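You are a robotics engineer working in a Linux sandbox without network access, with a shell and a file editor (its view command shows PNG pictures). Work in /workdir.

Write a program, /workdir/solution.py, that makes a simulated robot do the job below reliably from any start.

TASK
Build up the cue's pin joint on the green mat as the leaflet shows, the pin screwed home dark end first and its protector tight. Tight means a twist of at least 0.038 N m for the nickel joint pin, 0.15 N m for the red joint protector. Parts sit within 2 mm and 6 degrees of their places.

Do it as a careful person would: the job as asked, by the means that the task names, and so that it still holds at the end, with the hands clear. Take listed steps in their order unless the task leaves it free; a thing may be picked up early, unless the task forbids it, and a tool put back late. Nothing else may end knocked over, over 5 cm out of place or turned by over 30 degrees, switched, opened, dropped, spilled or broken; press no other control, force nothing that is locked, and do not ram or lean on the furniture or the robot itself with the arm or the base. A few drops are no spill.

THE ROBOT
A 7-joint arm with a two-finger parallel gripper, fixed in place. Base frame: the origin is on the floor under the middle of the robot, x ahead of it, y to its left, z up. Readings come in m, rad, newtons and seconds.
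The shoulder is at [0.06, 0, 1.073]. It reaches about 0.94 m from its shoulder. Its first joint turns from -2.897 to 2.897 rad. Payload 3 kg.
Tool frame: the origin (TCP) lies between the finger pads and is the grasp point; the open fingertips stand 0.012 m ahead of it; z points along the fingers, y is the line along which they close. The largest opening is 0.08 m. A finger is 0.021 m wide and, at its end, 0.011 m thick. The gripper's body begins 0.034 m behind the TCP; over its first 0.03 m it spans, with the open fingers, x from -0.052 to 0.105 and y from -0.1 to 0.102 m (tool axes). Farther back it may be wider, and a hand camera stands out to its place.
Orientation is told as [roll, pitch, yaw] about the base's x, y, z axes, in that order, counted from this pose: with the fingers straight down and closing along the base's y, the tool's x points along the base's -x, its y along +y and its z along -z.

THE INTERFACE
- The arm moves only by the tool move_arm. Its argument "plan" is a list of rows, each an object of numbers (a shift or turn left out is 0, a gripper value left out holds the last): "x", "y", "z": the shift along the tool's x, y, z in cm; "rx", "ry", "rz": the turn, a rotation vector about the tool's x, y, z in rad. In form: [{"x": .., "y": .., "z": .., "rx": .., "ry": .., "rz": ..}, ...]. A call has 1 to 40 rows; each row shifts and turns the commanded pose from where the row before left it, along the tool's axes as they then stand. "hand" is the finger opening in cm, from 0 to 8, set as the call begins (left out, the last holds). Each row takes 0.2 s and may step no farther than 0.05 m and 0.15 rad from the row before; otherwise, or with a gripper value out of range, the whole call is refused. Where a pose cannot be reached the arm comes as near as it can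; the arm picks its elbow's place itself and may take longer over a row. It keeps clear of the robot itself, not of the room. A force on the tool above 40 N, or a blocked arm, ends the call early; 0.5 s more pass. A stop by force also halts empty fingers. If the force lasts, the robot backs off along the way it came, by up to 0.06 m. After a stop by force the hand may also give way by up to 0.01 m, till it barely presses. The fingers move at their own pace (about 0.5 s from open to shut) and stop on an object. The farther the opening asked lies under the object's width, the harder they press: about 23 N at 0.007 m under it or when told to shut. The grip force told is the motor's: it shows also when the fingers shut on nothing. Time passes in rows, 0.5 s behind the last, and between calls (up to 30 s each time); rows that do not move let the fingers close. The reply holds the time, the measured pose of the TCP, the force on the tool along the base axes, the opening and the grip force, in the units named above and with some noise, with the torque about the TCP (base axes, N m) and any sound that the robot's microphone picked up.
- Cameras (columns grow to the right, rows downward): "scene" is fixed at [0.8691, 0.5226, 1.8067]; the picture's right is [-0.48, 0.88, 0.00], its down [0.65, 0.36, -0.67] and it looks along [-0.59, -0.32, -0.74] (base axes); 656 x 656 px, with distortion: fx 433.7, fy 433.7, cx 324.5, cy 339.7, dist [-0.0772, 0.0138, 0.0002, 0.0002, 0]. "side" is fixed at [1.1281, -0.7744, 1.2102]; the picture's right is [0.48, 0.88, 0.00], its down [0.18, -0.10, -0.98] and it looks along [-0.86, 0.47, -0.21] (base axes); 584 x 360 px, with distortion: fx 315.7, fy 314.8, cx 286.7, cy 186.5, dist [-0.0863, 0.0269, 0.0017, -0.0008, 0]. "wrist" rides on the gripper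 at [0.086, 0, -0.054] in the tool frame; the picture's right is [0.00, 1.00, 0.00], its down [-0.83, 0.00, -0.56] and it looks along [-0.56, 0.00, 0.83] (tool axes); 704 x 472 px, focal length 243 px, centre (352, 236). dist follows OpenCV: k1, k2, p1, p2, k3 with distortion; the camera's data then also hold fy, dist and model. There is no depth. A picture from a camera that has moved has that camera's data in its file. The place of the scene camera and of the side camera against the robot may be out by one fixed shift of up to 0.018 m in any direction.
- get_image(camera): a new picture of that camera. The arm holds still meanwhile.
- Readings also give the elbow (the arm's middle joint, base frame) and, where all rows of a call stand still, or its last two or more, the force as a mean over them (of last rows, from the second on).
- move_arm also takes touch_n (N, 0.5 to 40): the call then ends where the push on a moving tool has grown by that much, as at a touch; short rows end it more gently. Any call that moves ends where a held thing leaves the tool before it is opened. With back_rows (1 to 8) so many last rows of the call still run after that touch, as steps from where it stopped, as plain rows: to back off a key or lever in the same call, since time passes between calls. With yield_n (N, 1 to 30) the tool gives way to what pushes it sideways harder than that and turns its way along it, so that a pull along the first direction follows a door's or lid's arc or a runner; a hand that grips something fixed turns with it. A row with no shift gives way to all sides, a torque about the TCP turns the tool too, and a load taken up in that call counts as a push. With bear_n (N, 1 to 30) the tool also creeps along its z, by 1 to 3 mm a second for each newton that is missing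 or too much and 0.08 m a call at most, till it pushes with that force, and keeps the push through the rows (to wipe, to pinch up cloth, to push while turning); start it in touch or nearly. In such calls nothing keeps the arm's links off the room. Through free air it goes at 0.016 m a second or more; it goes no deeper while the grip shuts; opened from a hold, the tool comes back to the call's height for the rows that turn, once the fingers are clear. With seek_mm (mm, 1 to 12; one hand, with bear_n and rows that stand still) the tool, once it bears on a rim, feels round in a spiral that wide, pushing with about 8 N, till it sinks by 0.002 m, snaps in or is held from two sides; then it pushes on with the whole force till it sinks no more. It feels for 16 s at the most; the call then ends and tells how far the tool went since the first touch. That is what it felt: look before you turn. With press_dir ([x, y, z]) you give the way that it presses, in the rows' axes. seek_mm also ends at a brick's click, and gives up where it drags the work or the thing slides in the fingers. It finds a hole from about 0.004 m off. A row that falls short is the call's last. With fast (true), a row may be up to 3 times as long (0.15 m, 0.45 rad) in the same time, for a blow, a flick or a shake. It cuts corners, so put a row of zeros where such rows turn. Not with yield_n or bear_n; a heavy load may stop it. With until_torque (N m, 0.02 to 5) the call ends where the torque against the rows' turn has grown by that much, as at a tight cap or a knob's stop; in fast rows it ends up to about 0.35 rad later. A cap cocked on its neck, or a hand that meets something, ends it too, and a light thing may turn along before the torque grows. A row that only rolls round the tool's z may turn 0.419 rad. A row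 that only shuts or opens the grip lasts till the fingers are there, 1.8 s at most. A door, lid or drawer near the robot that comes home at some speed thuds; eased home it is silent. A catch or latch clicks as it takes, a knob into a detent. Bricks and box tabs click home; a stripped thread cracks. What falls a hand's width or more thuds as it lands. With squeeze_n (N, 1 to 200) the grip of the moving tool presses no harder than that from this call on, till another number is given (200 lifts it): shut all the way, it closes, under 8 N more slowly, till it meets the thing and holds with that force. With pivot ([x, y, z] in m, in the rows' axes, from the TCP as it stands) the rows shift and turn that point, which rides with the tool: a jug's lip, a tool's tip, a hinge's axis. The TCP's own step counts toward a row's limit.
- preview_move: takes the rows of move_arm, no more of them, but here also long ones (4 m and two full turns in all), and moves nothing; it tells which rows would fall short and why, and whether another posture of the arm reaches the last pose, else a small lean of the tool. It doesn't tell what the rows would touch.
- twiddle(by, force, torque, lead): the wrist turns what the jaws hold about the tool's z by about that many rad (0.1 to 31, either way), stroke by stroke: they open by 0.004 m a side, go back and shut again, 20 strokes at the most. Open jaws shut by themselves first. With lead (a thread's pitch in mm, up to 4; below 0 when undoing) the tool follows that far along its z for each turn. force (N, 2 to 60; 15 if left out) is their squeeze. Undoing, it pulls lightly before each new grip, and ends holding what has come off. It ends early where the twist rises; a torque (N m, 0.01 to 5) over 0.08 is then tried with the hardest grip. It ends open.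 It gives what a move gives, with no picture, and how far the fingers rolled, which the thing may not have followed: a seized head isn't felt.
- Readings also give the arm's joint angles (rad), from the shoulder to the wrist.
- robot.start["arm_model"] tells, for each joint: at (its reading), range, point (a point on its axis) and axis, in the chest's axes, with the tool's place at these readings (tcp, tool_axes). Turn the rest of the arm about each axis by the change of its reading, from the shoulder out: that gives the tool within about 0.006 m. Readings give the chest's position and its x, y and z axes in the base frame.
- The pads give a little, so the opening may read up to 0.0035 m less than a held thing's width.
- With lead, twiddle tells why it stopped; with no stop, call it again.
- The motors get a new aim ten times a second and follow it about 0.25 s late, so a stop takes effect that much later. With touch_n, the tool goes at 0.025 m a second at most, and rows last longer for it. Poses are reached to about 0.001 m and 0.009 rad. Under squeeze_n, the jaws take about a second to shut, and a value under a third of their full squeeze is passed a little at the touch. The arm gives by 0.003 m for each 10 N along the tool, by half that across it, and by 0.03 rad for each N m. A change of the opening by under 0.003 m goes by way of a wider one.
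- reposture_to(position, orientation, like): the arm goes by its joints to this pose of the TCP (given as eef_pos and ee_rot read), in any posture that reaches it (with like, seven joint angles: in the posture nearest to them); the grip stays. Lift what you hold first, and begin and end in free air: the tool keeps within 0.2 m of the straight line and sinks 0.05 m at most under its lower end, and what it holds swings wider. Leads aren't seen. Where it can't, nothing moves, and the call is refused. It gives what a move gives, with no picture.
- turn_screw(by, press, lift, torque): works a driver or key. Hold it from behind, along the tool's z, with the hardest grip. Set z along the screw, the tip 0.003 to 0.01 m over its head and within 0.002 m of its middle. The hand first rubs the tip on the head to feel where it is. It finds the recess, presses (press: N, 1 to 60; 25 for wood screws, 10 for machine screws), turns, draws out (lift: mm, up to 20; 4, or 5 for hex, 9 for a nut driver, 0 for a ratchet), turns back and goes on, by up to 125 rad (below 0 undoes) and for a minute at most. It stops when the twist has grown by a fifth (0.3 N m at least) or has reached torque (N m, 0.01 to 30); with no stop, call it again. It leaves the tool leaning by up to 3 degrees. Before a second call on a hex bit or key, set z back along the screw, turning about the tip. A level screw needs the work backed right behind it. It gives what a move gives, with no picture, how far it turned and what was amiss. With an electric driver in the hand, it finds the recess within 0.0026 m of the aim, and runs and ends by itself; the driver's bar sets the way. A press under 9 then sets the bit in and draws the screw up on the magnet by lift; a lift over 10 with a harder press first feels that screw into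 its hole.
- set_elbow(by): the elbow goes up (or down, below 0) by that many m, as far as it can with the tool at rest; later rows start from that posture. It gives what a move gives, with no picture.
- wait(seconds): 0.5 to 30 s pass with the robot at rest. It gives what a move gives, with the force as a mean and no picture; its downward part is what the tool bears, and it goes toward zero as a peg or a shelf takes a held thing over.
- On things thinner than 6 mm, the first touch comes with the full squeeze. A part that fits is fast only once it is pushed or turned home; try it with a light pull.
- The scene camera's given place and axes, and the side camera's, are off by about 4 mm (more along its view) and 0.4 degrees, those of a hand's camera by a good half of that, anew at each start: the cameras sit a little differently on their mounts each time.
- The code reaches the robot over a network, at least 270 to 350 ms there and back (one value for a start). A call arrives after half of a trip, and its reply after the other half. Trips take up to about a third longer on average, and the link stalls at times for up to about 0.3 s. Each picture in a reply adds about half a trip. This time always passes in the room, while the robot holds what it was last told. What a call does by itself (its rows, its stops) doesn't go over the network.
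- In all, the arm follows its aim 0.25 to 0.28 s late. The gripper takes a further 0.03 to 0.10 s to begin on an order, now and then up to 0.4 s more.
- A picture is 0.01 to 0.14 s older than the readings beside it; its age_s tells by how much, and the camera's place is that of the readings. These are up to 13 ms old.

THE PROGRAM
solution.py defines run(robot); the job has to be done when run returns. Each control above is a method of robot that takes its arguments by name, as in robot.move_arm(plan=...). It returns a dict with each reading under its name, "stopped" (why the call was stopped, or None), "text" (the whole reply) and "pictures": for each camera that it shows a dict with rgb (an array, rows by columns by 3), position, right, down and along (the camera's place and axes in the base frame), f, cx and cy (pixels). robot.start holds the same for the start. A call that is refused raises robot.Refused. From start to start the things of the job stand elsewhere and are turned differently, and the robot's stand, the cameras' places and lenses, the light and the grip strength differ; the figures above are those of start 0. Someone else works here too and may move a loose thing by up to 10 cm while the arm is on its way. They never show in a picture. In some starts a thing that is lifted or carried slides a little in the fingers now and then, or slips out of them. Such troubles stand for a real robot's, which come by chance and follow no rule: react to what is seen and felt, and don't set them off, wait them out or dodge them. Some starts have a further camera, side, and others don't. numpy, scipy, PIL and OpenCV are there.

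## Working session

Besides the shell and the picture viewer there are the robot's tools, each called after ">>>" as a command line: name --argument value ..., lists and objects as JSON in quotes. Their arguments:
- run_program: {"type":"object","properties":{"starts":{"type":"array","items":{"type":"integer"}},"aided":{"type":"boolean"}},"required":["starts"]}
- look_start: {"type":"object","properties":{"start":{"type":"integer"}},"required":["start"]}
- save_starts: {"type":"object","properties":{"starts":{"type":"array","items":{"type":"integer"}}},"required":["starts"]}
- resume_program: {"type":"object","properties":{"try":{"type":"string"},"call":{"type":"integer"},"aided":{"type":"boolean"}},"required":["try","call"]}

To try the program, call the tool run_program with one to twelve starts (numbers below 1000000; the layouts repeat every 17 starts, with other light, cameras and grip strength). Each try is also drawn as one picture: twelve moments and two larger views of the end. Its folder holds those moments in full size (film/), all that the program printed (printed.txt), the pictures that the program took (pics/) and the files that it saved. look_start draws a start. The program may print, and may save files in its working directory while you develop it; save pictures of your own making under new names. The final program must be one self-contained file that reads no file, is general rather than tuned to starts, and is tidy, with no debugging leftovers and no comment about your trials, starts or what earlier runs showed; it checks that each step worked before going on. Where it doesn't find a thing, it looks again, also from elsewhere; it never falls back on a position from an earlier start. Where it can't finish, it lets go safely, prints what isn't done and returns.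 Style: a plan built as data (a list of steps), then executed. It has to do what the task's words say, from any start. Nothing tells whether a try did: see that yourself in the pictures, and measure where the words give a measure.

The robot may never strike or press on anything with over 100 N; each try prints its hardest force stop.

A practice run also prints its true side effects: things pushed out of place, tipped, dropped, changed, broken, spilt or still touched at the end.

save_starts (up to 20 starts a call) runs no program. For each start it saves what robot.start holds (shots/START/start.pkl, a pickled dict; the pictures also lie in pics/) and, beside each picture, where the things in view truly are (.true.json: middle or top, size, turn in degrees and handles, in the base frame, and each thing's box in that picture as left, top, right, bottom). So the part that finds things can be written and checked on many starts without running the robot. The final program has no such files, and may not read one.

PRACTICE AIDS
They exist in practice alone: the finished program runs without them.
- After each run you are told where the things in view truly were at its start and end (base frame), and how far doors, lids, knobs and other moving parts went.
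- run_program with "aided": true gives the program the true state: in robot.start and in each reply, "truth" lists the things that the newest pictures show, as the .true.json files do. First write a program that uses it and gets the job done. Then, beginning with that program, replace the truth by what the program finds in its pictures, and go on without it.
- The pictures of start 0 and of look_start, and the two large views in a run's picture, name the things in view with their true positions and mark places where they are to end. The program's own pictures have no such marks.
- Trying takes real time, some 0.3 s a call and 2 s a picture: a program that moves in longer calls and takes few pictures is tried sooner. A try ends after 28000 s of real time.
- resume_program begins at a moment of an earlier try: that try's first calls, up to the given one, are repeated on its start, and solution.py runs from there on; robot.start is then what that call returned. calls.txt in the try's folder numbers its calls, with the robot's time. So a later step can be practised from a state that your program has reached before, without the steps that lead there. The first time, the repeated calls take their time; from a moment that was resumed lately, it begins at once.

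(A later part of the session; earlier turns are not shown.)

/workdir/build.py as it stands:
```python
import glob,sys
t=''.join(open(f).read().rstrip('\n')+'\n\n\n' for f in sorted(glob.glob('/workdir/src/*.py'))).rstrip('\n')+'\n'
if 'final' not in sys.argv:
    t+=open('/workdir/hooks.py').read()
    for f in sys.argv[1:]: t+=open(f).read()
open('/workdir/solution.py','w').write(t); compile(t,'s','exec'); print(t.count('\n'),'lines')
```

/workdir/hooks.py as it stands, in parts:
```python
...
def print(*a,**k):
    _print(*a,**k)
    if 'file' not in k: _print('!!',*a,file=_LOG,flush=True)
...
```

>>> run_program --starts '[204,205,206,207,208,209,210,211,212]'

```text
start 204: the program ran to its end; ended at 1037 s after 305 calls; force stops 1, the hardest at 40 N; side effects: none; picture: runs/041_start204/film.png
truly, at the start (base frame, m): purple stitch ring middle [0.395, 0.512, 0.743], turned 178.0 degrees; cream joint collar middle [0.259, 0.496, 0.753], turned 34.0 degrees; nickel joint pin middle [0.371, 0.453, 0.788], turned 0.0 degrees; red joint protector middle [0.391, 0.389, 0.751], turned -180.0 degrees; joint parts board middle [0.29, 0.453, 0.755], turned 0.0 degrees
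truly, at the end (base frame, m): black joint ring middle [0.29, 0.603, 0.794], turned -114.0 degrees; purple stitch ring middle [0.29, 0.603, 0.799], turned 177.0 degrees; brass joint ring middle [0.29, 0.603, 0.804], turned 125.0 degrees; cream joint collar middle [0.29, 0.603, 0.814], turned 40.0 degrees; nickel joint pin middle [0.29, 0.603, 0.822], turned 15.0 degrees; red joint protector middle [0.29, 0.603, 0.847], turned -139.0 degrees; joint parts board middle [0.29, 0.453, 0.755], turned 0.0 degrees; screw-in bumper middle [0.61, 0.583, 0.875], turned 0.0 degrees; cream butt cap middle [0.61, 0.583, 0.872], turned 0.0 degrees; blue chalk box middle [0.04, 0.478, 0.751], turned 8.0 degrees; cracked sleeve middle [0.61, 0.583, 0.818], turned 0.0 degrees; green tip tin middle [0.04, 0.573, 0.748], turned -6.0 degrees; pin joint leaflet middle [0.247, 0.857, 0.873], turned 7.0 degrees; white mailer right inner wall middle [-0.062, 0.5, 0.741], turned to 0.0 degrees (shut 90.0, open 0.0)
truly, parts that move: white mailer right inner wall turns from 90 (shut) to 0 (open) degrees: 0 at the start, 0 to 0 on the way, 0 at the end; white mailer right wall top turns from 90 (shut) to 0 (open) degrees: 0 at the start, 0 to 0 on the way, 0 at the end; white mailer right outer wall turns from 90 (shut) to 0 (open) degrees: -0 at the start, -0 to -0 on the way, -0 at the end; white mailer right front ear turns from 90 (shut) to 0 (open) degrees: -0 at the start, -0 to -0 on the way, -0 at the end; white mailer right back ear turns from 90 (shut) to 0 (open) degrees: 0 at the start, 0 to 0 on the way, 0 at the end; white mailer right lid wing turns from 90 (shut) to 0 (open) degrees: 0 at the start, 0 to 0 on the way, 0 at the end; white mailer front wall turns from 90 (shut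) to 0 (open) degrees: 0 at the start, 0 to 0 on the way, 0 at the end; white mailer back wall turns from 90 (shut) to 0 (open) degrees: -0 at the start, -0 to -0 on the way, -0 at the end
put on the protector: the red joint protector is no longer where it was
The pin joint is built.

start 205: the program ran to its end; ended at 938 s after 274 calls; force stops 0; side effects: none; picture: runs/041_start205/film.png
truly, at the start (base frame, m): black joint ring middle [0.566, 0.457, 0.742], turned 154.0 degrees; purple stitch ring middle [0.283, 0.503, 0.743], turned 176.0 degrees; brass joint ring middle [0.509, 0.461, 0.747], turned -161.0 degrees; cream joint collar middle [0.542, 0.393, 0.758], turned 104.0 degrees; nickel joint pin middle [0.502, 0.42, 0.788], turned -6.0 degrees; red joint protector middle [0.218, 0.466, 0.764], turned 60.0 degrees; joint parts board middle [0.422, 0.428, 0.755], turned -6.0 degrees; blue chalk box middle [0.14, 0.478, 0.751], turned 8.0 degrees; green tip tin middle [0.14, 0.573, 0.748], turned -6.0 degrees
truly, at the end (base frame, m): purple stitch ring middle [0.39, 0.603, 0.799], turned -178.0 degrees; brass joint ring middle [0.39, 0.603, 0.804], turned -162.0 degrees; cream joint collar middle [0.39, 0.603, 0.814], turned 74.0 degrees; red joint protector middle [0.39, 0.603, 0.847], turned 45.0 degrees; joint parts board middle [0.421, 0.428, 0.755], turned -6.0 degrees; screw-in bumper middle [0.71, 0.583, 0.875], turned 0.0 degrees; cream butt cap middle [0.71, 0.583, 0.872], turned 0.0 degrees; blue chalk box middle [0.14, 0.478, 0.751], turned 8.0 degrees; cracked sleeve middle [0.71, 0.583, 0.818], turned 0.0 degrees; green tip tin middle [0.14, 0.573, 0.748], turned -6.0 degrees; pin joint leaflet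 middle [0.34, 0.818, 0.873], turned -5.0 degrees; white mailer right inner wall middle [0.038, 0.5, 0.741], turned to 0.0 degrees (shut 90.0, open 0.0)
truly, parts that move: white mailer right inner wall turns from 90 (shut) to 0 (open) degrees: 0 at the start, 0 to 0 on the way, 0 at the end; white mailer right outer wall turns from 90 (shut) to 0 (open) degrees: -0 at the start, -0 to -0 on the way, -0 at the end; white mailer right front ear turns from 90 (shut) to 0 (open) degrees: -0 at the start, -0 to -0 on the way, -0 at the end; white mailer right back ear turns from 90 (shut) to 0 (open) degrees: 0 at the start, 0 to 0 on the way, 0 at the end; white mailer right lid wing turns from 90 (shut) to 0 (open) degrees: 0 at the start, 0 to 0 on the way, 0 at the end; white mailer right wall top turns from 90 (shut) to 0 (open) degrees: 0 at the start, 0 to 0 on the way, 0 at the end; white mailer back wall turns from 90 (shut) to 0 (open) degrees: -0 at the start, -0 to -0 on the way, -0 at the end; white mailer front wall turns from 90 (shut) to 0 (open) degrees: 0 at the start, 0 to 0 on the way, 0 at the end
The pin joint is built.

start 206: the program ran to its end; ended at 1041 s after 305 calls; force stops 0; side effects: none; picture: runs/041_start206/film.png
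truly, at the start (base frame, m): black joint ring middle [0.41, 0.553, 0.742], turned 86.0 degrees; purple stitch ring middle [0.232, 0.559, 0.743], turned 123.0 degrees; brass joint ring middle [0.314, 0.456, 0.742], turned -157.0 degrees; cream joint collar middle [0.505, 0.442, 0.748], turned -117.0 degrees; nickel joint pin middle [0.471, 0.503, 0.788], turned 0.0 degrees; red joint protector middle [0.303, 0.563, 0.764], turned 129.0 degrees; white mailer right front ear middle [-0.038, 0.467, 0.741], turned to -0.0 degrees (shut 90.0, open 0.0); white mailer front wall middle [-0.145, 0.466, 0.741], turned to 0.0 degrees (shut 90.0, open 0.0); white mailer right outer wall middle [-0.028, 0.55, 0.741], turned to -0.0 degrees (shut 90.0, open 0.0); white mailer right wall top middle [0.005, 0.55, 0.741], turned to 0.0 degrees (shut 90.0, open 0.0); white mailer right inner wall middle [0.038, 0.55, 0.741], turned to 0.0 degrees (shut 90.0, open 0.0); white mailer middle [-0.145, 0.55, 0.741], turned 0.0 degrees; blue chalk box middle [0.14, 0.528, 0.751], turned 8.0 degrees; white mailer right back ear middle [-0.038, 0.633, 0.741], turned to 0.0 degrees (shut 90.0, open 0.0); white mailer left front ear middle [-0.252, 0.467, 0.741], turned to -0.0 degrees (shut 90.0, open 0.0); white mailer back wall middle [-0.145, 0.635, 0.741], turned to -0.0 degrees (shut 90.0, open 0.0)
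truly, at the end (base frame, m): black joint ring middle [0.39, 0.653, 0.794], turned 49.0 degrees; purple stitch ring middle [0.39, 0.653, 0.799], turned 109.0 degrees; brass joint ring middle [0.39, 0.653, 0.804], turned -175.0 degrees; cream joint collar middle [0.39, 0.653, 0.814], turned -140.0 degrees; red joint protector middle [0.39, 0.653, 0.847], turned 111.0 degrees; joint parts board middle [0.39, 0.503, 0.755], turned 0.0 degrees; pin joint leaflet middle [0.317, 0.822, 0.873], turned -11.0 degrees; screw-in bumper middle [0.71, 0.633, 0.875], turned 0.0 degrees; cream butt cap middle [0.71, 0.633, 0.872], turned 0.0 degrees; blue chalk box middle [0.14, 0.528, 0.751], turned 8.0 degrees; green tip tin middle [0.14, 0.623, 0.748], turned -6.0 degrees; cracked sleeve middle [0.71, 0.633, 0.818], turned 0.0 degrees; white mailer right inner wall middle [0.038, 0.55, 0.741], turned to 0.0 degrees (shut 90.0, open 0.0)
truly, parts that move: white mailer right front ear turns from 90 (shut) to 0 (open) degrees: -0 at the start, -0 to -0 on the way, -0 at the end; white mailer front wall turns from 90 (shut) to 0 (open) degrees: 0 at the start, 0 to 0 on the way, 0 at the end; white mailer right outer wall turns from 90 (shut) to 0 (open) degrees: -0 at the start, -0 to -0 on the way, -0 at the end; white mailer right wall top turns from 90 (shut) to 0 (open) degrees: 0 at the start, 0 to 0 on the way, 0 at the end; white mailer right inner wall turns from 90 (shut) to 0 (open) degrees: 0 at the start, 0 to 0 on the way, 0 at the end; white mailer right back ear turns from 90 (shut) to 0 (open) degrees: 0 at the start, 0 to 0 on the way, 0 at the end; white mailer left front ear turns from 90 (shut) to 0 (open) degrees: -0 at the start, -0 to -0 on the way, -0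 at the end; white mailer back wall turns from 90 (shut) to 0 (open) degrees: -0 at the start, -0 to -0 on the way, -0 at the end
put on the purple stitch ring: the fingertips do not get down beside the purple stitch ring
The pin joint is built.

start 207: the program ran to its end; ended at 940 s after 280 calls; force stops 0; side effects: none; picture: runs/041_start207/film.png
truly, at the start (base frame, m): black joint ring middle [0.173, 0.513, 0.747], turned -60.0 degrees; purple stitch ring middle [0.379, 0.429, 0.743], turned 115.0 degrees; brass joint ring middle [0.289, 0.49, 0.742], turned -162.0 degrees; cream joint collar middle [0.305, 0.505, 0.75], turned 169.0 degrees; nickel joint pin middle [0.415, 0.549, 0.788], turned -1.0 degrees; red joint protector middle [0.489, 0.573, 0.774], turned 178.0 degrees; blue chalk box middle [0.09, 0.528, 0.751], turned 8.0 degrees; joint parts board middle [0.334, 0.551, 0.755], turned -1.0 degrees; green tip tin middle [0.09, 0.623, 0.748], turned -6.0 degrees; white mailer right inner wall middle [-0.012, 0.55, 0.741], turned to 0.0 degrees (shut 90.0, open 0.0); white mailer right front ear middle [-0.088, 0.467, 0.741], turned to -0.0 degrees (shut 90.0, open 0.0); white mailer right wall top middle [-0.045, 0.55, 0.741], turned to 0.0 degrees (shut 90.0, open 0.0); white mailer right outer wall middle [-0.078, 0.55, 0.741], turned to -0.0 degrees (shut 90.0, open 0.0)
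truly, at the end (base frame, m): black joint ring middle [0.34, 0.653, 0.794], turned -53.0 degrees; purple stitch ring middle [0.34, 0.653, 0.799], turned 137.0 degrees; brass joint ring middle [0.34, 0.653, 0.804], turned -125.0 degrees; cream joint collar middle [0.34, 0.653, 0.814], turned -166.0 degrees; nickel joint pin middle [0.34, 0.653, 0.822], turned 14.0 degrees; red joint protector middle [0.34, 0.653, 0.847], turned -160.0 degrees; joint parts board middle [0.334, 0.551, 0.755], turned -1.0 degrees; screw-in bumper middle [0.66, 0.633, 0.875], turned 0.0 degrees; cream butt cap middle [0.66, 0.633, 0.872], turned 0.0 degrees; blue chalk box middle [0.09, 0.528, 0.751], turned 8.0 degrees; green tip tin middle [0.09, 0.623, 0.748], turned -6.0 degrees; cracked sleeve middle [0.66, 0.633, 0.818], turned 0.0 degrees; pin joint leaflet middle [0.278, 0.894, 0.873], turned -18.0 degrees; white mailer right inner wall middle [-0.012, 0.55, 0.741], turned to 0.0 degrees (shut 90.0, open 0.0)
truly, parts that move: white mailer right inner wall turns from 90 (shut) to 0 (open) degrees: 0 at the start, 0 to 0 on the way, 0 at the end; white mailer right front ear turns from 90 (shut) to 0 (open) degrees: -0 at the start, -0 to -0 on the way, -0 at the end; white mailer right wall top turns from 90 (shut) to 0 (open) degrees: 0 at the start, 0 to 0 on the way, 0 at the end; white mailer right outer wall turns from 90 (shut) to 0 (open) degrees: -0 at the start, -0 to -0 on the way, -0 at the end; white mailer right back ear turns from 90 (shut) to 0 (open) degrees: 0 at the start, 0 to 0 on the way, 0 at the end; white mailer right lid wing turns from 90 (shut) to 0 (open) degrees: 0 at the start, 0 to 0 on the way, 0 at the end; white mailer front wall turns from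 90 (shut) to 0 (open) degrees: 0 at the start, 0 to 0 on the way, 0 at the end
The pin joint is built.

start 208: the program ran to its end; ended at 1176 s after 333 calls; force stops 1, the hardest at 40 N; side effects: none; picture: runs/041_start208/film.png
truly, at the start (base frame, m): purple stitch ring middle [0.081, 0.527, 0.749], turned -130.0 degrees; brass joint ring middle [0.197, 0.517, 0.752], turned -83.0 degrees; cream joint collar middle [0.288, 0.564, 0.751], turned 2.0 degrees; nickel joint pin middle [0.329, 0.508, 0.788], turned -1.0 degrees; red joint protector middle [0.341, 0.393, 0.764], turned 137.0 degrees; joint parts board middle [0.248, 0.51, 0.755], turned -1.0 degrees; screw-in bumper middle [0.51, 0.583, 0.875], turned 0.0 degrees; cream butt cap middle [0.51, 0.583, 0.872], turned 0.0 degrees; cracked sleeve middle [0.51, 0.583, 0.818], turned 0.0 degrees
truly, at the end (base frame, m): black joint ring middle [0.19, 0.603, 0.794], turned -119.0 degrees; purple stitch ring middle [0.19, 0.603, 0.799], turned 133.0 degrees; brass joint ring middle [0.19, 0.603, 0.804], turned 45.0 degrees; cream joint collar middle [0.19, 0.603, 0.814], turned 62.0 degrees; nickel joint pin middle [0.19, 0.603, 0.822], turned 7.0 degrees; red joint protector middle [0.19, 0.603, 0.847], turned 152.0 degrees; joint parts board middle [0.248, 0.51, 0.755], turned -1.0 degrees; screw-in bumper middle [0.51, 0.583, 0.875], turned 0.0 degrees; cream butt cap middle [0.51, 0.583, 0.872], turned 0.0 degrees; blue chalk box middle [-0.06, 0.478, 0.751], turned 8.0 degrees; cracked sleeve middle [0.51, 0.583, 0.818], turned 0.0 degrees; green tip tin middle [-0.06, 0.573, 0.748], turned -6.0 degrees; pin joint leaflet middle [0.12, 0.811, 0.873],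 turned 4.0 degrees; white mailer right inner wall middle [-0.162, 0.5, 0.741], turned to 0.0 degrees (shut 90.0, open 0.0)
truly, parts that move: white mailer right inner wall turns from 90 (shut) to 0 (open) degrees: 0 at the start, 0 to 0 on the way, 0 at the end; white mailer right outer wall turns from 90 (shut) to 0 (open) degrees: -0 at the start, -0 to -0 on the way, -0 at the end; white mailer right front ear turns from 90 (shut) to 0 (open) degrees: -0 at the start, -0 to -0 on the way, -0 at the end; white mailer right back ear turns from 90 (shut) to 0 (open) degrees: 0 at the start, 0 to 0 on the way, 0 at the end; white mailer right lid wing turns from 90 (shut) to 0 (open) degrees: 0 at the start, 0 to 0 on the way, 0 at the end; white mailer right wall top turns from 90 (shut) to 0 (open) degrees: 0 at the start, 0 to 0 on the way, 0 at the end; white mailer front wall turns from 90 (shut) to 0 (open) degrees: 0 at the start, 0 to 0 on the way, 0 at the end; white mailer back wall turns from 90 (shut) to 0 (open) degrees: -0 at the start, -0 to -0 on the way, -0 at the end
put on the brass joint ring: the hand met something on its way down
The pin joint is built.

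start 209: the program ran to its end; ended at 917 s after 269 calls; force stops 0; side effects: none; picture: runs/041_start209/film.png
truly, at the start (base frame, m): purple stitch ring middle [0.508, 0.553, 0.743], turned 41.0 degrees; brass joint ring middle [0.293, 0.448, 0.742], turned 118.0 degrees; cream joint collar middle [0.306, 0.584, 0.748], turned 36.0 degrees; nickel joint pin middle [0.458, 0.507, 0.788], turned -2.0 degrees; red joint protector middle [0.478, 0.71, 0.764], turned -87.0 degrees
truly, at the end (base frame, m): purple stitch ring middle [0.39, 0.653, 0.799], turned 39.0 degrees; brass joint ring middle [0.39, 0.653, 0.804], turned 111.0 degrees; cream joint collar middle [0.39, 0.653, 0.814], turned 29.0 degrees; red joint protector middle [0.39, 0.653, 0.847], turned 179.0 degrees; joint parts board middle [0.377, 0.509, 0.755], turned -2.0 degrees; screw-in bumper middle [0.71, 0.633, 0.875], turned 0.0 degrees; cream butt cap middle [0.71, 0.633, 0.872], turned 0.0 degrees; blue chalk box middle [0.14, 0.528, 0.751], turned 8.0 degrees; cracked sleeve middle [0.71, 0.633, 0.818], turned 0.0 degrees; green tip tin middle [0.14, 0.623, 0.748], turned -6.0 degrees; white mailer right inner wall middle [0.038, 0.55, 0.741], turned to 0.0 degrees (shut 90.0, open 0.0)
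truly, parts that move: white mailer right inner wall turns from 90 (shut) to 0 (open) degrees: 0 at the start, 0 to 0 on the way, 0 at the end; white mailer right outer wall turns from 90 (shut) to 0 (open) degrees: -0 at the start, -0 to -0 on the way, -0 at the end; white mailer right front ear turns from 90 (shut) to 0 (open) degrees: -0 at the start, -0 to -0 on the way, -0 at the end; white mailer right back ear turns from 90 (shut) to 0 (open) degrees: 0 at the start, 0 to 0 on the way, 0 at the end; white mailer right lid wing turns from 90 (shut) to 0 (open) degrees: 0 at the start, 0 to 0 on the way, 0 at the end; white mailer right wall top turns from 90 (shut) to 0 (open) degrees: 0 at the start, 0 to 0 on the way, 0 at the end; white mailer front wall turns from 90 (shut) to 0 (open) degrees: 0 at the start, 0 to 0 on the way, 0 at the end; white mailer back wall turns from 90 (shut) to 0 (open) degrees: -0 at the start, -0 to -0 on the way, -0 at the end
The pin joint is built.

start 210: the program ran to its end; ended at 910 s after 265 calls; force stops 0; side effects: none; picture: runs/041_start210/film.png
truly, at the start (base frame, m): black joint ring middle [0.602, 0.274, 0.742], turned -140.0 degrees; purple stitch ring middle [0.404, 0.284, 0.743], turned 5.0 degrees; brass joint ring middle [0.692, 0.083, 0.742], turned -113.0 degrees; cream joint collar middle [0.546, 0.346, 0.748], turned 79.0 degrees; nickel joint pin middle [0.59, 0.188, 0.788], turned -45.0 degrees; red joint protector middle [0.818, 0.235, 0.764], turned -116.0 degrees
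truly, at the end (base frame, m): black joint ring middle [0.667, 0.327, 0.794], turned -140.0 degrees; purple stitch ring middle [0.667, 0.328, 0.799], turned -10.0 degrees; brass joint ring middle [0.667, 0.328, 0.804], turned -37.0 degrees; cream joint collar middle [0.666, 0.327, 0.814], turned 71.0 degrees; red joint protector middle [0.667, 0.327, 0.847], turned -109.0 degrees; joint parts board middle [0.532, 0.246, 0.755], turned -45.0 degrees; cream butt cap middle [0.879, 0.087, 0.872], turned -45.0 degrees; blue chalk box middle [0.402, 0.416, 0.751], turned -37.0 degrees; cracked sleeve middle [0.879, 0.087, 0.818], turned -45.0 degrees; green tip tin middle [0.469, 0.483, 0.748], turned -51.0 degrees; pin joint leaflet middle [0.803, 0.537, 0.873], turned -33.0 degrees; white mailer right inner wall middle [0.345, 0.503, 0.741], turned to 0.0 degrees (shut 90.0, open 0.0)
truly, parts that move: white mailer right inner wall turns from 90 (shut) to 0 (open) degrees: 0 at the start, 0 to 0 on the way, 0 at the end; white mailer right outer wall turns from 90 (shut) to 0 (open) degrees: -0 at the start, -0 to -0 on the way, -0 at the end; white mailer right front ear turns from 90 (shut) to 0 (open) degrees: -0 at the start, -0 to -0 on the way, -0 at the end; white mailer right back ear turns from 90 (shut) to 0 (open) degrees: 0 at the start, 0 to 0 on the way, 0 at the end; white mailer right lid wing turns from 90 (shut) to 0 (open) degrees: 0 at the start, 0 to 0 on the way, 0 at the end; white mailer right wall top turns from 90 (shut) to 0 (open) degrees: 0 at the start, 0 to 0 on the way, 0 at the end; white mailer front wall turns from 90 (shut) to 0 (open) degrees: 0 at the start, 0 to 0 on the way, 0 at the end; white mailer back wall turns from 90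 (shut) to 0 (open) degrees: -0 at the start, -0 to -0 on the way, -0 at the end
The pin joint is built.

start 211: the program ran to its end; ended at 1028 s after 283 calls; force stops 2, the hardest at 40 N; side effects: none; picture: runs/041_start211/film.png
truly, at the start (base frame, m): black joint ring middle [0.393, 0.498, 0.747], turned 161.0 degrees; purple stitch ring middle [0.264, 0.36, 0.743], turned -148.0 degrees; brass joint ring middle [0.182, 0.363, 0.742], turned -89.0 degrees; cream joint collar middle [0.375, 0.395, 0.748], turned -79.0 degrees; nickel joint pin middle [0.386, 0.456, 0.788], turned -1.0 degrees; red joint protector middle [0.173, 0.663, 0.764], turned -124.0 degrees; joint parts board middle [0.305, 0.458, 0.755], turned -1.0 degrees; blue chalk box middle [0.09, 0.478, 0.751], turned 8.0 degrees; green tip tin middle [0.09, 0.573, 0.748], turned -6.0 degrees; white mailer right inner wall middle [-0.012, 0.5, 0.741], turned to 0.0 degrees (shut 90.0, open 0.0)
truly, at the end (base frame, m): black joint ring middle [0.34, 0.603, 0.794], turned 150.0 degrees; purple stitch ring middle [0.34, 0.603, 0.799], turned -161.0 degrees; brass joint ring middle [0.34, 0.603, 0.804], turned -90.0 degrees; cream joint collar middle [0.34, 0.603, 0.814], turned -110.0 degrees; red joint protector middle [0.34, 0.603, 0.847], turned -147.0 degrees; joint parts board middle [0.304, 0.457, 0.755], turned -1.0 degrees; screw-in bumper middle [0.66, 0.583, 0.875], turned 0.0 degrees; cream butt cap middle [0.66, 0.583, 0.872], turned 0.0 degrees; blue chalk box middle [0.09, 0.478, 0.751], turned 8.0 degrees; cracked sleeve middle [0.66, 0.583, 0.818], turned 0.0 degrees; green tip tin middle [0.09, 0.573, 0.748], turned -6.0 degrees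; pin joint leaflet middle [0.257, 0.867, 0.873], turned -8.0 degrees; white mailer right inner wall middle [-0.012, 0.5, 0.741], turned to 0.0 degrees (shut 90.0, open 0.0)
truly, parts that move: white mailer right inner wall turns from 90 (shut) to 0 (open) degrees: 0 at the start, 0 to 0 on the way, 0 at the end; white mailer right wall top turns from 90 (shut) to 0 (open) degrees: 0 at the start, 0 to 0 on the way, 0 at the end; white mailer right outer wall turns from 90 (shut) to 0 (open) degrees: -0 at the start, -0 to -0 on the way, -0 at the end; white mailer right front ear turns from 90 (shut) to 0 (open) degrees: -0 at the start, -0 to -0 on the way, -0 at the end; white mailer right back ear turns from 90 (shut) to 0 (open) degrees: 0 at the start, 0 to 0 on the way, 0 at the end; white mailer right lid wing turns from 90 (shut) to 0 (open) degrees: 0 at the start, 0 to 0 on the way, 0 at the end; white mailer front wall turns from 90 (shut) to 0 (open) degrees: 0 at the start, 0 to 0 on the way, 0 at the end; white mailer back wall turns from 90 (shut) to 0 (open) degrees: -0 at the start, -0 to -0 on the way, -0 at the end
The pin joint is built.

start 212: the program ran to its end; ended at 1030 s after 297 calls; force stops 0; side effects: none; picture: runs/041_start212/film.png
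truly, at the start (base frame, m): black joint ring middle [0.514, 0.475, 0.742], turned 139.0 degrees; purple stitch ring middle [0.284, 0.486, 0.743], turned -111.0 degrees; brass joint ring middle [0.509, 0.499, 0.742], turned -72.0 degrees; cream joint collar middle [0.433, 0.492, 0.748], turned 87.0 degrees; nickel joint pin middle [0.422, 0.566, 0.788], turned -2.0 degrees; red joint protector middle [0.456, 0.725, 0.764], turned 143.0 degrees; joint parts board middle [0.341, 0.57, 0.755], turned -2.0 degrees
truly, at the end (base frame, m): black joint ring middle [0.34, 0.703, 0.794], turned 139.0 degrees; purple stitch ring middle [0.34, 0.703, 0.799], turned -104.0 degrees; brass joint ring middle [0.34, 0.703, 0.804], turned -74.0 degrees; cream joint collar middle [0.34, 0.703, 0.814], turned 123.0 degrees; red joint protector middle [0.34, 0.703, 0.847], turned -172.0 degrees; joint parts board middle [0.342, 0.57, 0.755], turned -2.0 degrees; cream butt cap middle [0.66, 0.683, 0.872], turned 0.0 degrees; blue chalk box middle [0.09, 0.578, 0.751], turned 8.0 degrees; cracked sleeve middle [0.66, 0.683, 0.818], turned 0.0 degrees; green tip tin middle [0.09, 0.673, 0.748], turned -6.0 degrees; pin joint leaflet middle [0.277, 0.952, 0.873], turned 5.0 degrees; white mailer right inner wall middle [-0.012, 0.6, 0.741], turned to 0.0 degrees (shut 90.0, open 0.0)
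truly, parts that move: white mailer right inner wall turns from 90 (shut) to 0 (open) degrees: 0 at the start, 0 to 0 on the way, 0 at the end; white mailer right wall top turns from 90 (shut) to 0 (open) degrees: 0 at the start, 0 to 0 on the way, 0 at the end; white mailer right outer wall turns from 90 (shut) to 0 (open) degrees: -0 at the start, -0 to -0 on the way, -0 at the end; white mailer right front ear turns from 90 (shut) to 0 (open) degrees: -0 at the start, -0 to -0 on the way, -0 at the end; white mailer right back ear turns from 90 (shut) to 0 (open) degrees: 0 at the start, 0 to 0 on the way, 0 at the end; white mailer right lid wing turns from 90 (shut) to 0 (open) degrees: 0 at the start, 0 to 0 on the way, 0 at the end; white mailer front wall turns from 90 (shut) to 0 (open) degrees: 0 at the start, 0 to 0 on the way, 0 at the end
put on the cream collar: the cream joint collar is no longer where it was
The pin joint is built.
```

```bash
cd /workdir; ls runs/041_start204; head -c 700 runs/041_start204/calls.txt; echo; for s in 204 208 211; do echo == $s; grep -n -i "force" runs/041_start$s/calls.txt | grep -v "twiddle" | cut -c1-260 | head -8; done
```

```text
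calls.txt
film
film.png
pics
printed.txt
solution.py
1 3.8 s move_arm
2 4.2 s get_image
3 5.9 s move_arm
4 6.3 s get_image
5 8.0 s move_arm
6 8.4 s get_image
7 13.0 s move_arm
8 19.5 s move_arm
9 19.9 s get_image
10 25.7 s move_arm
11 26.1 s get_image
12 28.9 s move_arm
13 29.3 s get_image
14 32.2 s move_arm
15 32.6 s get_image
16 38.2 s move_arm
17 38.5 s get_image
18 44.7 s move_arm
19 45.1 s get_image
20 51.0 s move_arm
21 51.4 s get_image
22 55.9 s move_arm
23 56.3 s get_image
24 60.1 s move_arm
25 60.5 s get_image
26 94.5 s move_arm
27 94.9 s get_image
28 100.2 s move_arm
29 100.5 s get_image
30 103.2 s preview_move
31 104.9 s move_arm
32 108.4 s move_arm
33 113.9 s move_arm
34 114.3 s get_image
35 117.3 s move_arm
36 121.5 s move_arm
37 
== 204
== 208
== 211
```

```bash
cd /workdir && grep -l "40 N" runs/0[2-4]*/log.txt | tr '\n' ' '; echo; grep -h -B3 -A3 "40 N" runs/031_start89/log.txt runs/032_start89/log.txt runs/03[3-9]*/log.txt | cut -c1-230 | head -50
```

```text
runs/023_start27/log.txt runs/023_start44/log.txt runs/024_start0/log.txt runs/024_start14/log.txt runs/024_start3/log.txt runs/025_start0/log.txt runs/028_start60/log.txt runs/031_start89/log.txt 
  SETDOWN [-139.7 -192.1   12.2] yaw 1.73
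    #259 mv11 t711 p 53.5 411.1 871.7 r -0.01 0.00 1.74 F 0.1 -0.8 0.0 M 0.00 w 21.3 g 39 
    #260 mv30 touch_n=3 t718 p 51.3 409.7 757.4 r -0.00 -0.00 1.74 F 0.1 0.4 -0.2 M -0.02 w 21.3 g 39 
    #261 mv22 touch_n=1.5 t723 p 50.6 410.1 751.8 r -0.00 -0.00 1.74 F 0.5 -0.9 0.1 M 0.00 w 21.3 g 38 stopped in row 21: the force on the tool passed its limit at 40 N (the readings are from after the stop)
    #262 mv4 bear_n=1.5 t724 p 50.6 410.1 751.6 r -0.00 -0.00 1.74 F -0.4 -1.0 2.4 M -0.03 w 21.3 g 39 stopped in row 2: the force on the tool passed its limit at 40 N (the readings are from after the stop)
    #263 mv6 t726 p 51.1 410.8 753.3 r -0.00 -0.00 1.74 F -0.1 0.1 -0.0 M -0.02 w 21.3 g 39 
  DOWN 0.8
    #264 mv3 hand=3.99 t728 p 51.2 410.8 753.3 r -0.00 -0.00 1.74 F 0.1 -0.1 0.1 M 0.00 w 39.9 g 0 grep: runs/032_start89/log.txt: No such file or directory
```

```bash
cd /workdir && python - <<'E'
for s in (204,208,211):
    L=[l.split() for l in open('runs/041_start%d/calls.txt'%s)]; t=0; out=''
    for w in L:
        dt=float(w[1])-t; t=float(w[1])
        out+={'get_image':'I','preview_move':'\n  P#%s '%w[0],'twiddle':' TW '}.get(w[3],' %.1f '%dt)
    print(s,'\n'.join(x[:150] for x in out.replace('  ',' ').split('\n')[1:] if len(x)>12))
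E
```

```text
204  P#30 1.7 3.5 5.5 I 3.0 4.2 1.8 2.1 1.7 3.1 
 P#41 2.8 I 4.4 1.2 2.8 2.9 3.3 2.9 2.9 2.8 2.9 2.9 2.9 2.1 2.4 2.1 I 4.9 I 5.3 I
 P#63 1.5 3.1 5.5 I 3.0 2.7 1.8 2.0 1.7 3.1 
 P#74 2.3 I 4.4 1.3 3.1 2.9 3.3 2.8 1.7 2.3 2.1 I 4.3 I 5.3 I
 P#91 1.7 1.9 5.5 I 3.1 3.6 1.7 2.1 1.7 3.2 
 P#102 3.5 I 4.7 1.3 3.3 2.9 2.9 2.9 1.7 2.1 2.1 I 3.2 I 5.3 I 5.1 I
 P#121 1.7 7.3 6.1 I 3.1 5.1 1.9 2.1 1.7 3.3 
 P#132 3.1 I 6.0 1.3 3.0 2.9 2.9 2.9 2.9 1.5 2.1 2.3 I 5.2 I 5.3 I
 P#150 1.8 3.5 4.7 I 3.3 1.6 3.0 
 P#158 2.5 I 3.9 1.3 4.2 2.8 2.9 2.9 1.8 2.1 1.9 3.9 I 4.1 I 4.1 I 3.3 3.2 3.3 3.1 TW TW 1.7 2.1 1.9 4.2 I 4.2 I 4.1 I 3.4 3.3 3.7 3.0 1.4 8.9 9.3 1.7
 P#213 1.9 6.9 7.7 I 2.1 3.3 1.8 4.6 I 4.1 I 4.1 I 3.0 4.7 I 5.7 I 2.9 I 2.9 I 5.5 I 15.4 I 5.3 I 4.6 I
 P#244 1.7 6.9 7.7 2.5 4.1 1.7 2.1 1.7 3.7 
 P#254 6.5 I 3.9 1.3 3.2 2.9 2.9 2.9 2.9 2.9 1.7 2.3 1.7 7.3 I 4.2 I 4.1 I 3.1 3.3 3.9 3.1 TW TW 1.5 2.3 1.9 3.7 I 4.1 I 4.1 I 3.1 1.9 4.3 3.1 3.0 13.
208  P#30 1.7 3.7 5.4 I 3.0 4.1 1.6 2.1 1.6 3.1 
 P#41 2.9 I 4.4 1.2 3.1 2.9 2.8 2.9 2.8 1.5 2.3 2.2 I 5.9 I 5.3 I 5.3 I
 P#61 1.7 3.4 6.5 I 3.0 3.5 1.7 2.0 1.7 3.4 
 P#72 5.7 I 7.0 1.2 2.9 2.9 3.2 2.9 I 2.0 1.4 2.2 2.8 2.9 2.8 2.9 1.6 2.3 2.4 I 4.6 I 5.3 I
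 P#97 1.4 1.7 5.0 I 3.0 1.4 2.9 3.9 I 2.3 5.5 I 5.7 I 2.9 I 2.9 I 5.5 I 27.3 I 5.3 I
 P#122 1.7 5.3 5.0 2.5 3.8 1.6 2.1 1.6 3.1 
 P#132 5.5 I 4.6 1.3 3.2 2.8 3.3 2.8 1.7 2.0 2.3 I 3.1 I 5.2 I 5.0 I
 P#151 1.7 6.4 5.5 I 3.0 3.1 1.7 2.0 1.7 3.0 
 P#162 3.0 6.9 5.6 1.7 3.1 2.0 I 5.3 I 5.2 I
 P#174 1.5 7.4 6.3 I 3.1 4.8 1.6 2.1 2.0 1.7 3.2 
 P#186 6.8 I 8.1 1.2 2.6 2.8 3.3 2.8 2.9 2.9 2.8 2.3 2.7 6.6 I 6.8 I 5.3 I
 P#206 1.6 2.9 4.7 I 3.2 1.7 2.9 
 P#214 2.5 I 3.6 1.2 3.1 2.8 3.3 2.8 I 2.2 1.2 2.8 2.8 2.9 2.8 2.9 1.7 2.0 1.9 3.6 I 4.1 I 4.0 I 3.4 3.1 3.2 3.1 TW TW 1.6 2.1 2.2 3.9 I 4.1 I 4.0 I 3
 P#275 1.7 2.8 7.1 I 3.3 1.6 3.7 
 P#283 3.0 I 3.6 1.2 3.3 2.9 2.9 2.8 2.9 1.4 2.1 1.6 3.7 I 4.1 I 4.1 I 3.1 2.8 3.9 3.0 TW TW 1.5 2.2 1.7 3.8 I 4.0 I 4.0 I 3.0 3.3 4.2 3.1 3.4 14.8 9.
211  P#32 1.7 7.0 6.1 I 3.0 3.4 1.6 2.1 1.7 3.2 
 P#43 3.4 I 6.0 1.3 2.8 2.8 3.3 2.8 I 2.0 1.2 2.4 2.9 2.8 2.9 2.8 1.7 2.3 2.4 I 4.8 I 5.3 I
 P#68 1.6 3.7 5.5 I 3.1 4.2 2.2 2.0 1.7 3.1 
 P#79 2.8 I 4.4 1.2 3.3 2.9 2.8 2.9 1.4 2.3 2.2 I 4.6 I 5.2 I
 P#96 1.5 3.5 5.4 I 3.0 4.6 1.6 2.0 1.7 3.0 
 P#107 3.1 I 4.4 1.2 2.8 2.8 3.3 2.8 2.8 2.9 2.8 2.9 2.3 2.0 2.3 I 5.2 I 5.3 I
 P#128 1.5 1.9 5.4 I 3.0 4.1 1.6 2.1 1.6 3.0 
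 P#139 3.5 I 4.5 1.3 3.0 2.8 3.3 2.8 I 2.1 1.2 2.2 2.9 3.2 2.9 1.4 2.1 2.2 I 4.9 I 5.3 I
 P#163 1.6 3.5 4.6 I 3.1 1.7 2.8 
 P#171 2.3 I 3.6 1.2 3.0 2.9 3.2 2.9 2.8 1.7 2.0 1.9 3.6 I 4.1 I 4.0 I 3.1 3.0 3.3 3.0 TW TW 1.7 2.0 1.8 4.3 I 4.1 I 4.0 I 3.7 3.2 3.7 3.1 9.4 15.6 8.
 P#225 1.7 3.6 7.1 I 3.2 1.6 3.6 
 P#233 3.3 I 3.6 1.3 3.5 2.9 2.8 2.8 1.7 2.1 1.6 3.7 I 4.0 I 4.0 I 3.1 3.1 4.0 3.5 TW TW TW 1.4 2.3 1.6 2.1 I 4.1 I 4.0 I 3.0 3.2 4.3 3.1 1.8 11.6 8.8
```

```bash
cd /workdir && grep -h "passed its limit" runs/*/log.txt | sed -E 's/^ *//' | cut -c1-175 | sed 's/the force on the tool passed its//' | head -30
```

```text
#120 mv3 hand=0 t266 p 533.3 513.5 753.4 r 0.00 -0.00 1.30 F -0.7 -1.1 5.8 M 0.04 w 30.6 g 0 stopped in row 1:  limit at 40 N (the readings are
#172 mv3 hand=0 t398 p 535.1 513.1 751.6 r -0.00 0.00 -1.84 F -0.8 -0.9 5.8 M -0.02 w 25.2 g 0 stopped in row 1:  limit at 40 N (the readings a
#227 mv3 hand=0 t531 p 486.9 543.6 752.5 r -0.00 0.01 1.83 F -0.9 -0.7 4.1 M -0.04 w 35.0 g 5 stopped in row 1:  limit at 40 N (the readings ar
#38 mv3 hand=0 t102 p 398.8 508.1 753.0 r 0.00 0.00 1.82 F -0.2 0.6 5.8 M 0.02 w 26.7 g 0 stopped in row 1:  limit at 40 N (the readings are fr
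#94 mv3 hand=0 t245 p 244.1 400.1 753.1 r 0.00 0.00 1.31 F -1.5 -2.2 9.0 M 0.00 w 25.3 g 0 stopped in row 1:  limit at 40 N (the readings are f
#122 mv3 hand=0 t319 p 242.7 401.8 752.5 r 0.00 0.00 -1.57 F -0.6 -0.9 4.4 M -0.01 w 20.9 g 42 stopped in row 1:  limit at 40 N (the readings a
#99 mv6 touch_n=1.5 t232 p 120.1 538.4 751.6 r 0.00 0.00 2.35 F 0.0 -0.6 0.1 M 0.01 w 36.8 g 0 stopped in row 5:  limit at 40 N (the readings a
#65 mv6 touch_n=1.5 t164 p 320.3 417.1 752.3 r 0.00 -0.00 1.31 F -1.0 0.1 -0.2 M 0.01 w 36.8 g 0 stopped in row 5:  limit at 40 N (the readings
#103 mv6 touch_n=1.5 t263 p 287.3 488.1 751.0 r 0.00 -0.00 0.92 F -0.4 -0.3 -0.7 M 0.00 w 37.2 g 0 stopped in row 4:  limit at 40 N (the readin
#45 mv7 touch_n=1.5 t321 p 118.9 538.2 753.0 r -0.00 0.00 2.36 F -0.1 -0.6 -0.4 M -0.01 w 36.3 g 0 stopped in row 6:  limit at 40 N (the readin
#78 mv15 touch_n=1.5 t392 p 118.6 538.2 752.3 r -0.00 0.00 2.36 F 0.4 -0.3 0.8 M 0.01 w 36.3 g 0 stopped in row 9:  limit at 40 N (the readings
#126 mv7 touch_n=1.5 t491 p 119.2 537.0 751.9 r 0.00 0.00 2.36 F -0.2 -0.3 2.3 M 0.03 w 36.0 g 0 stopped in row 5:  limit at 40 N (the readings
#370 mv3 hand=0 t976 p 207.2 510.5 755.3 r 0.00 -0.42 -0.13 F -1.0 -0.9 1.7 M 0.01 w 26.4 g 0 stopped in row 1:  limit at 40 N (the readings ar
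#261 mv22 touch_n=1.5 t723 p 50.6 410.1 751.8 r -0.00 -0.00 1.74 F 0.5 -0.9 0.1 M 0.00 w 21.3 g 38 stopped in row 21:  limit at 40 N (the readi
#262 mv4 bear_n=1.5 t724 p 50.6 410.1 751.6 r -0.00 -0.00 1.74 F -0.4 -1.0 2.4 M -0.03 w 21.3 g 39 stopped in row 2:  limit at 40 N (the readin
```

```bash
cd /workdir; python build.py
```

```text
1841 lines
```

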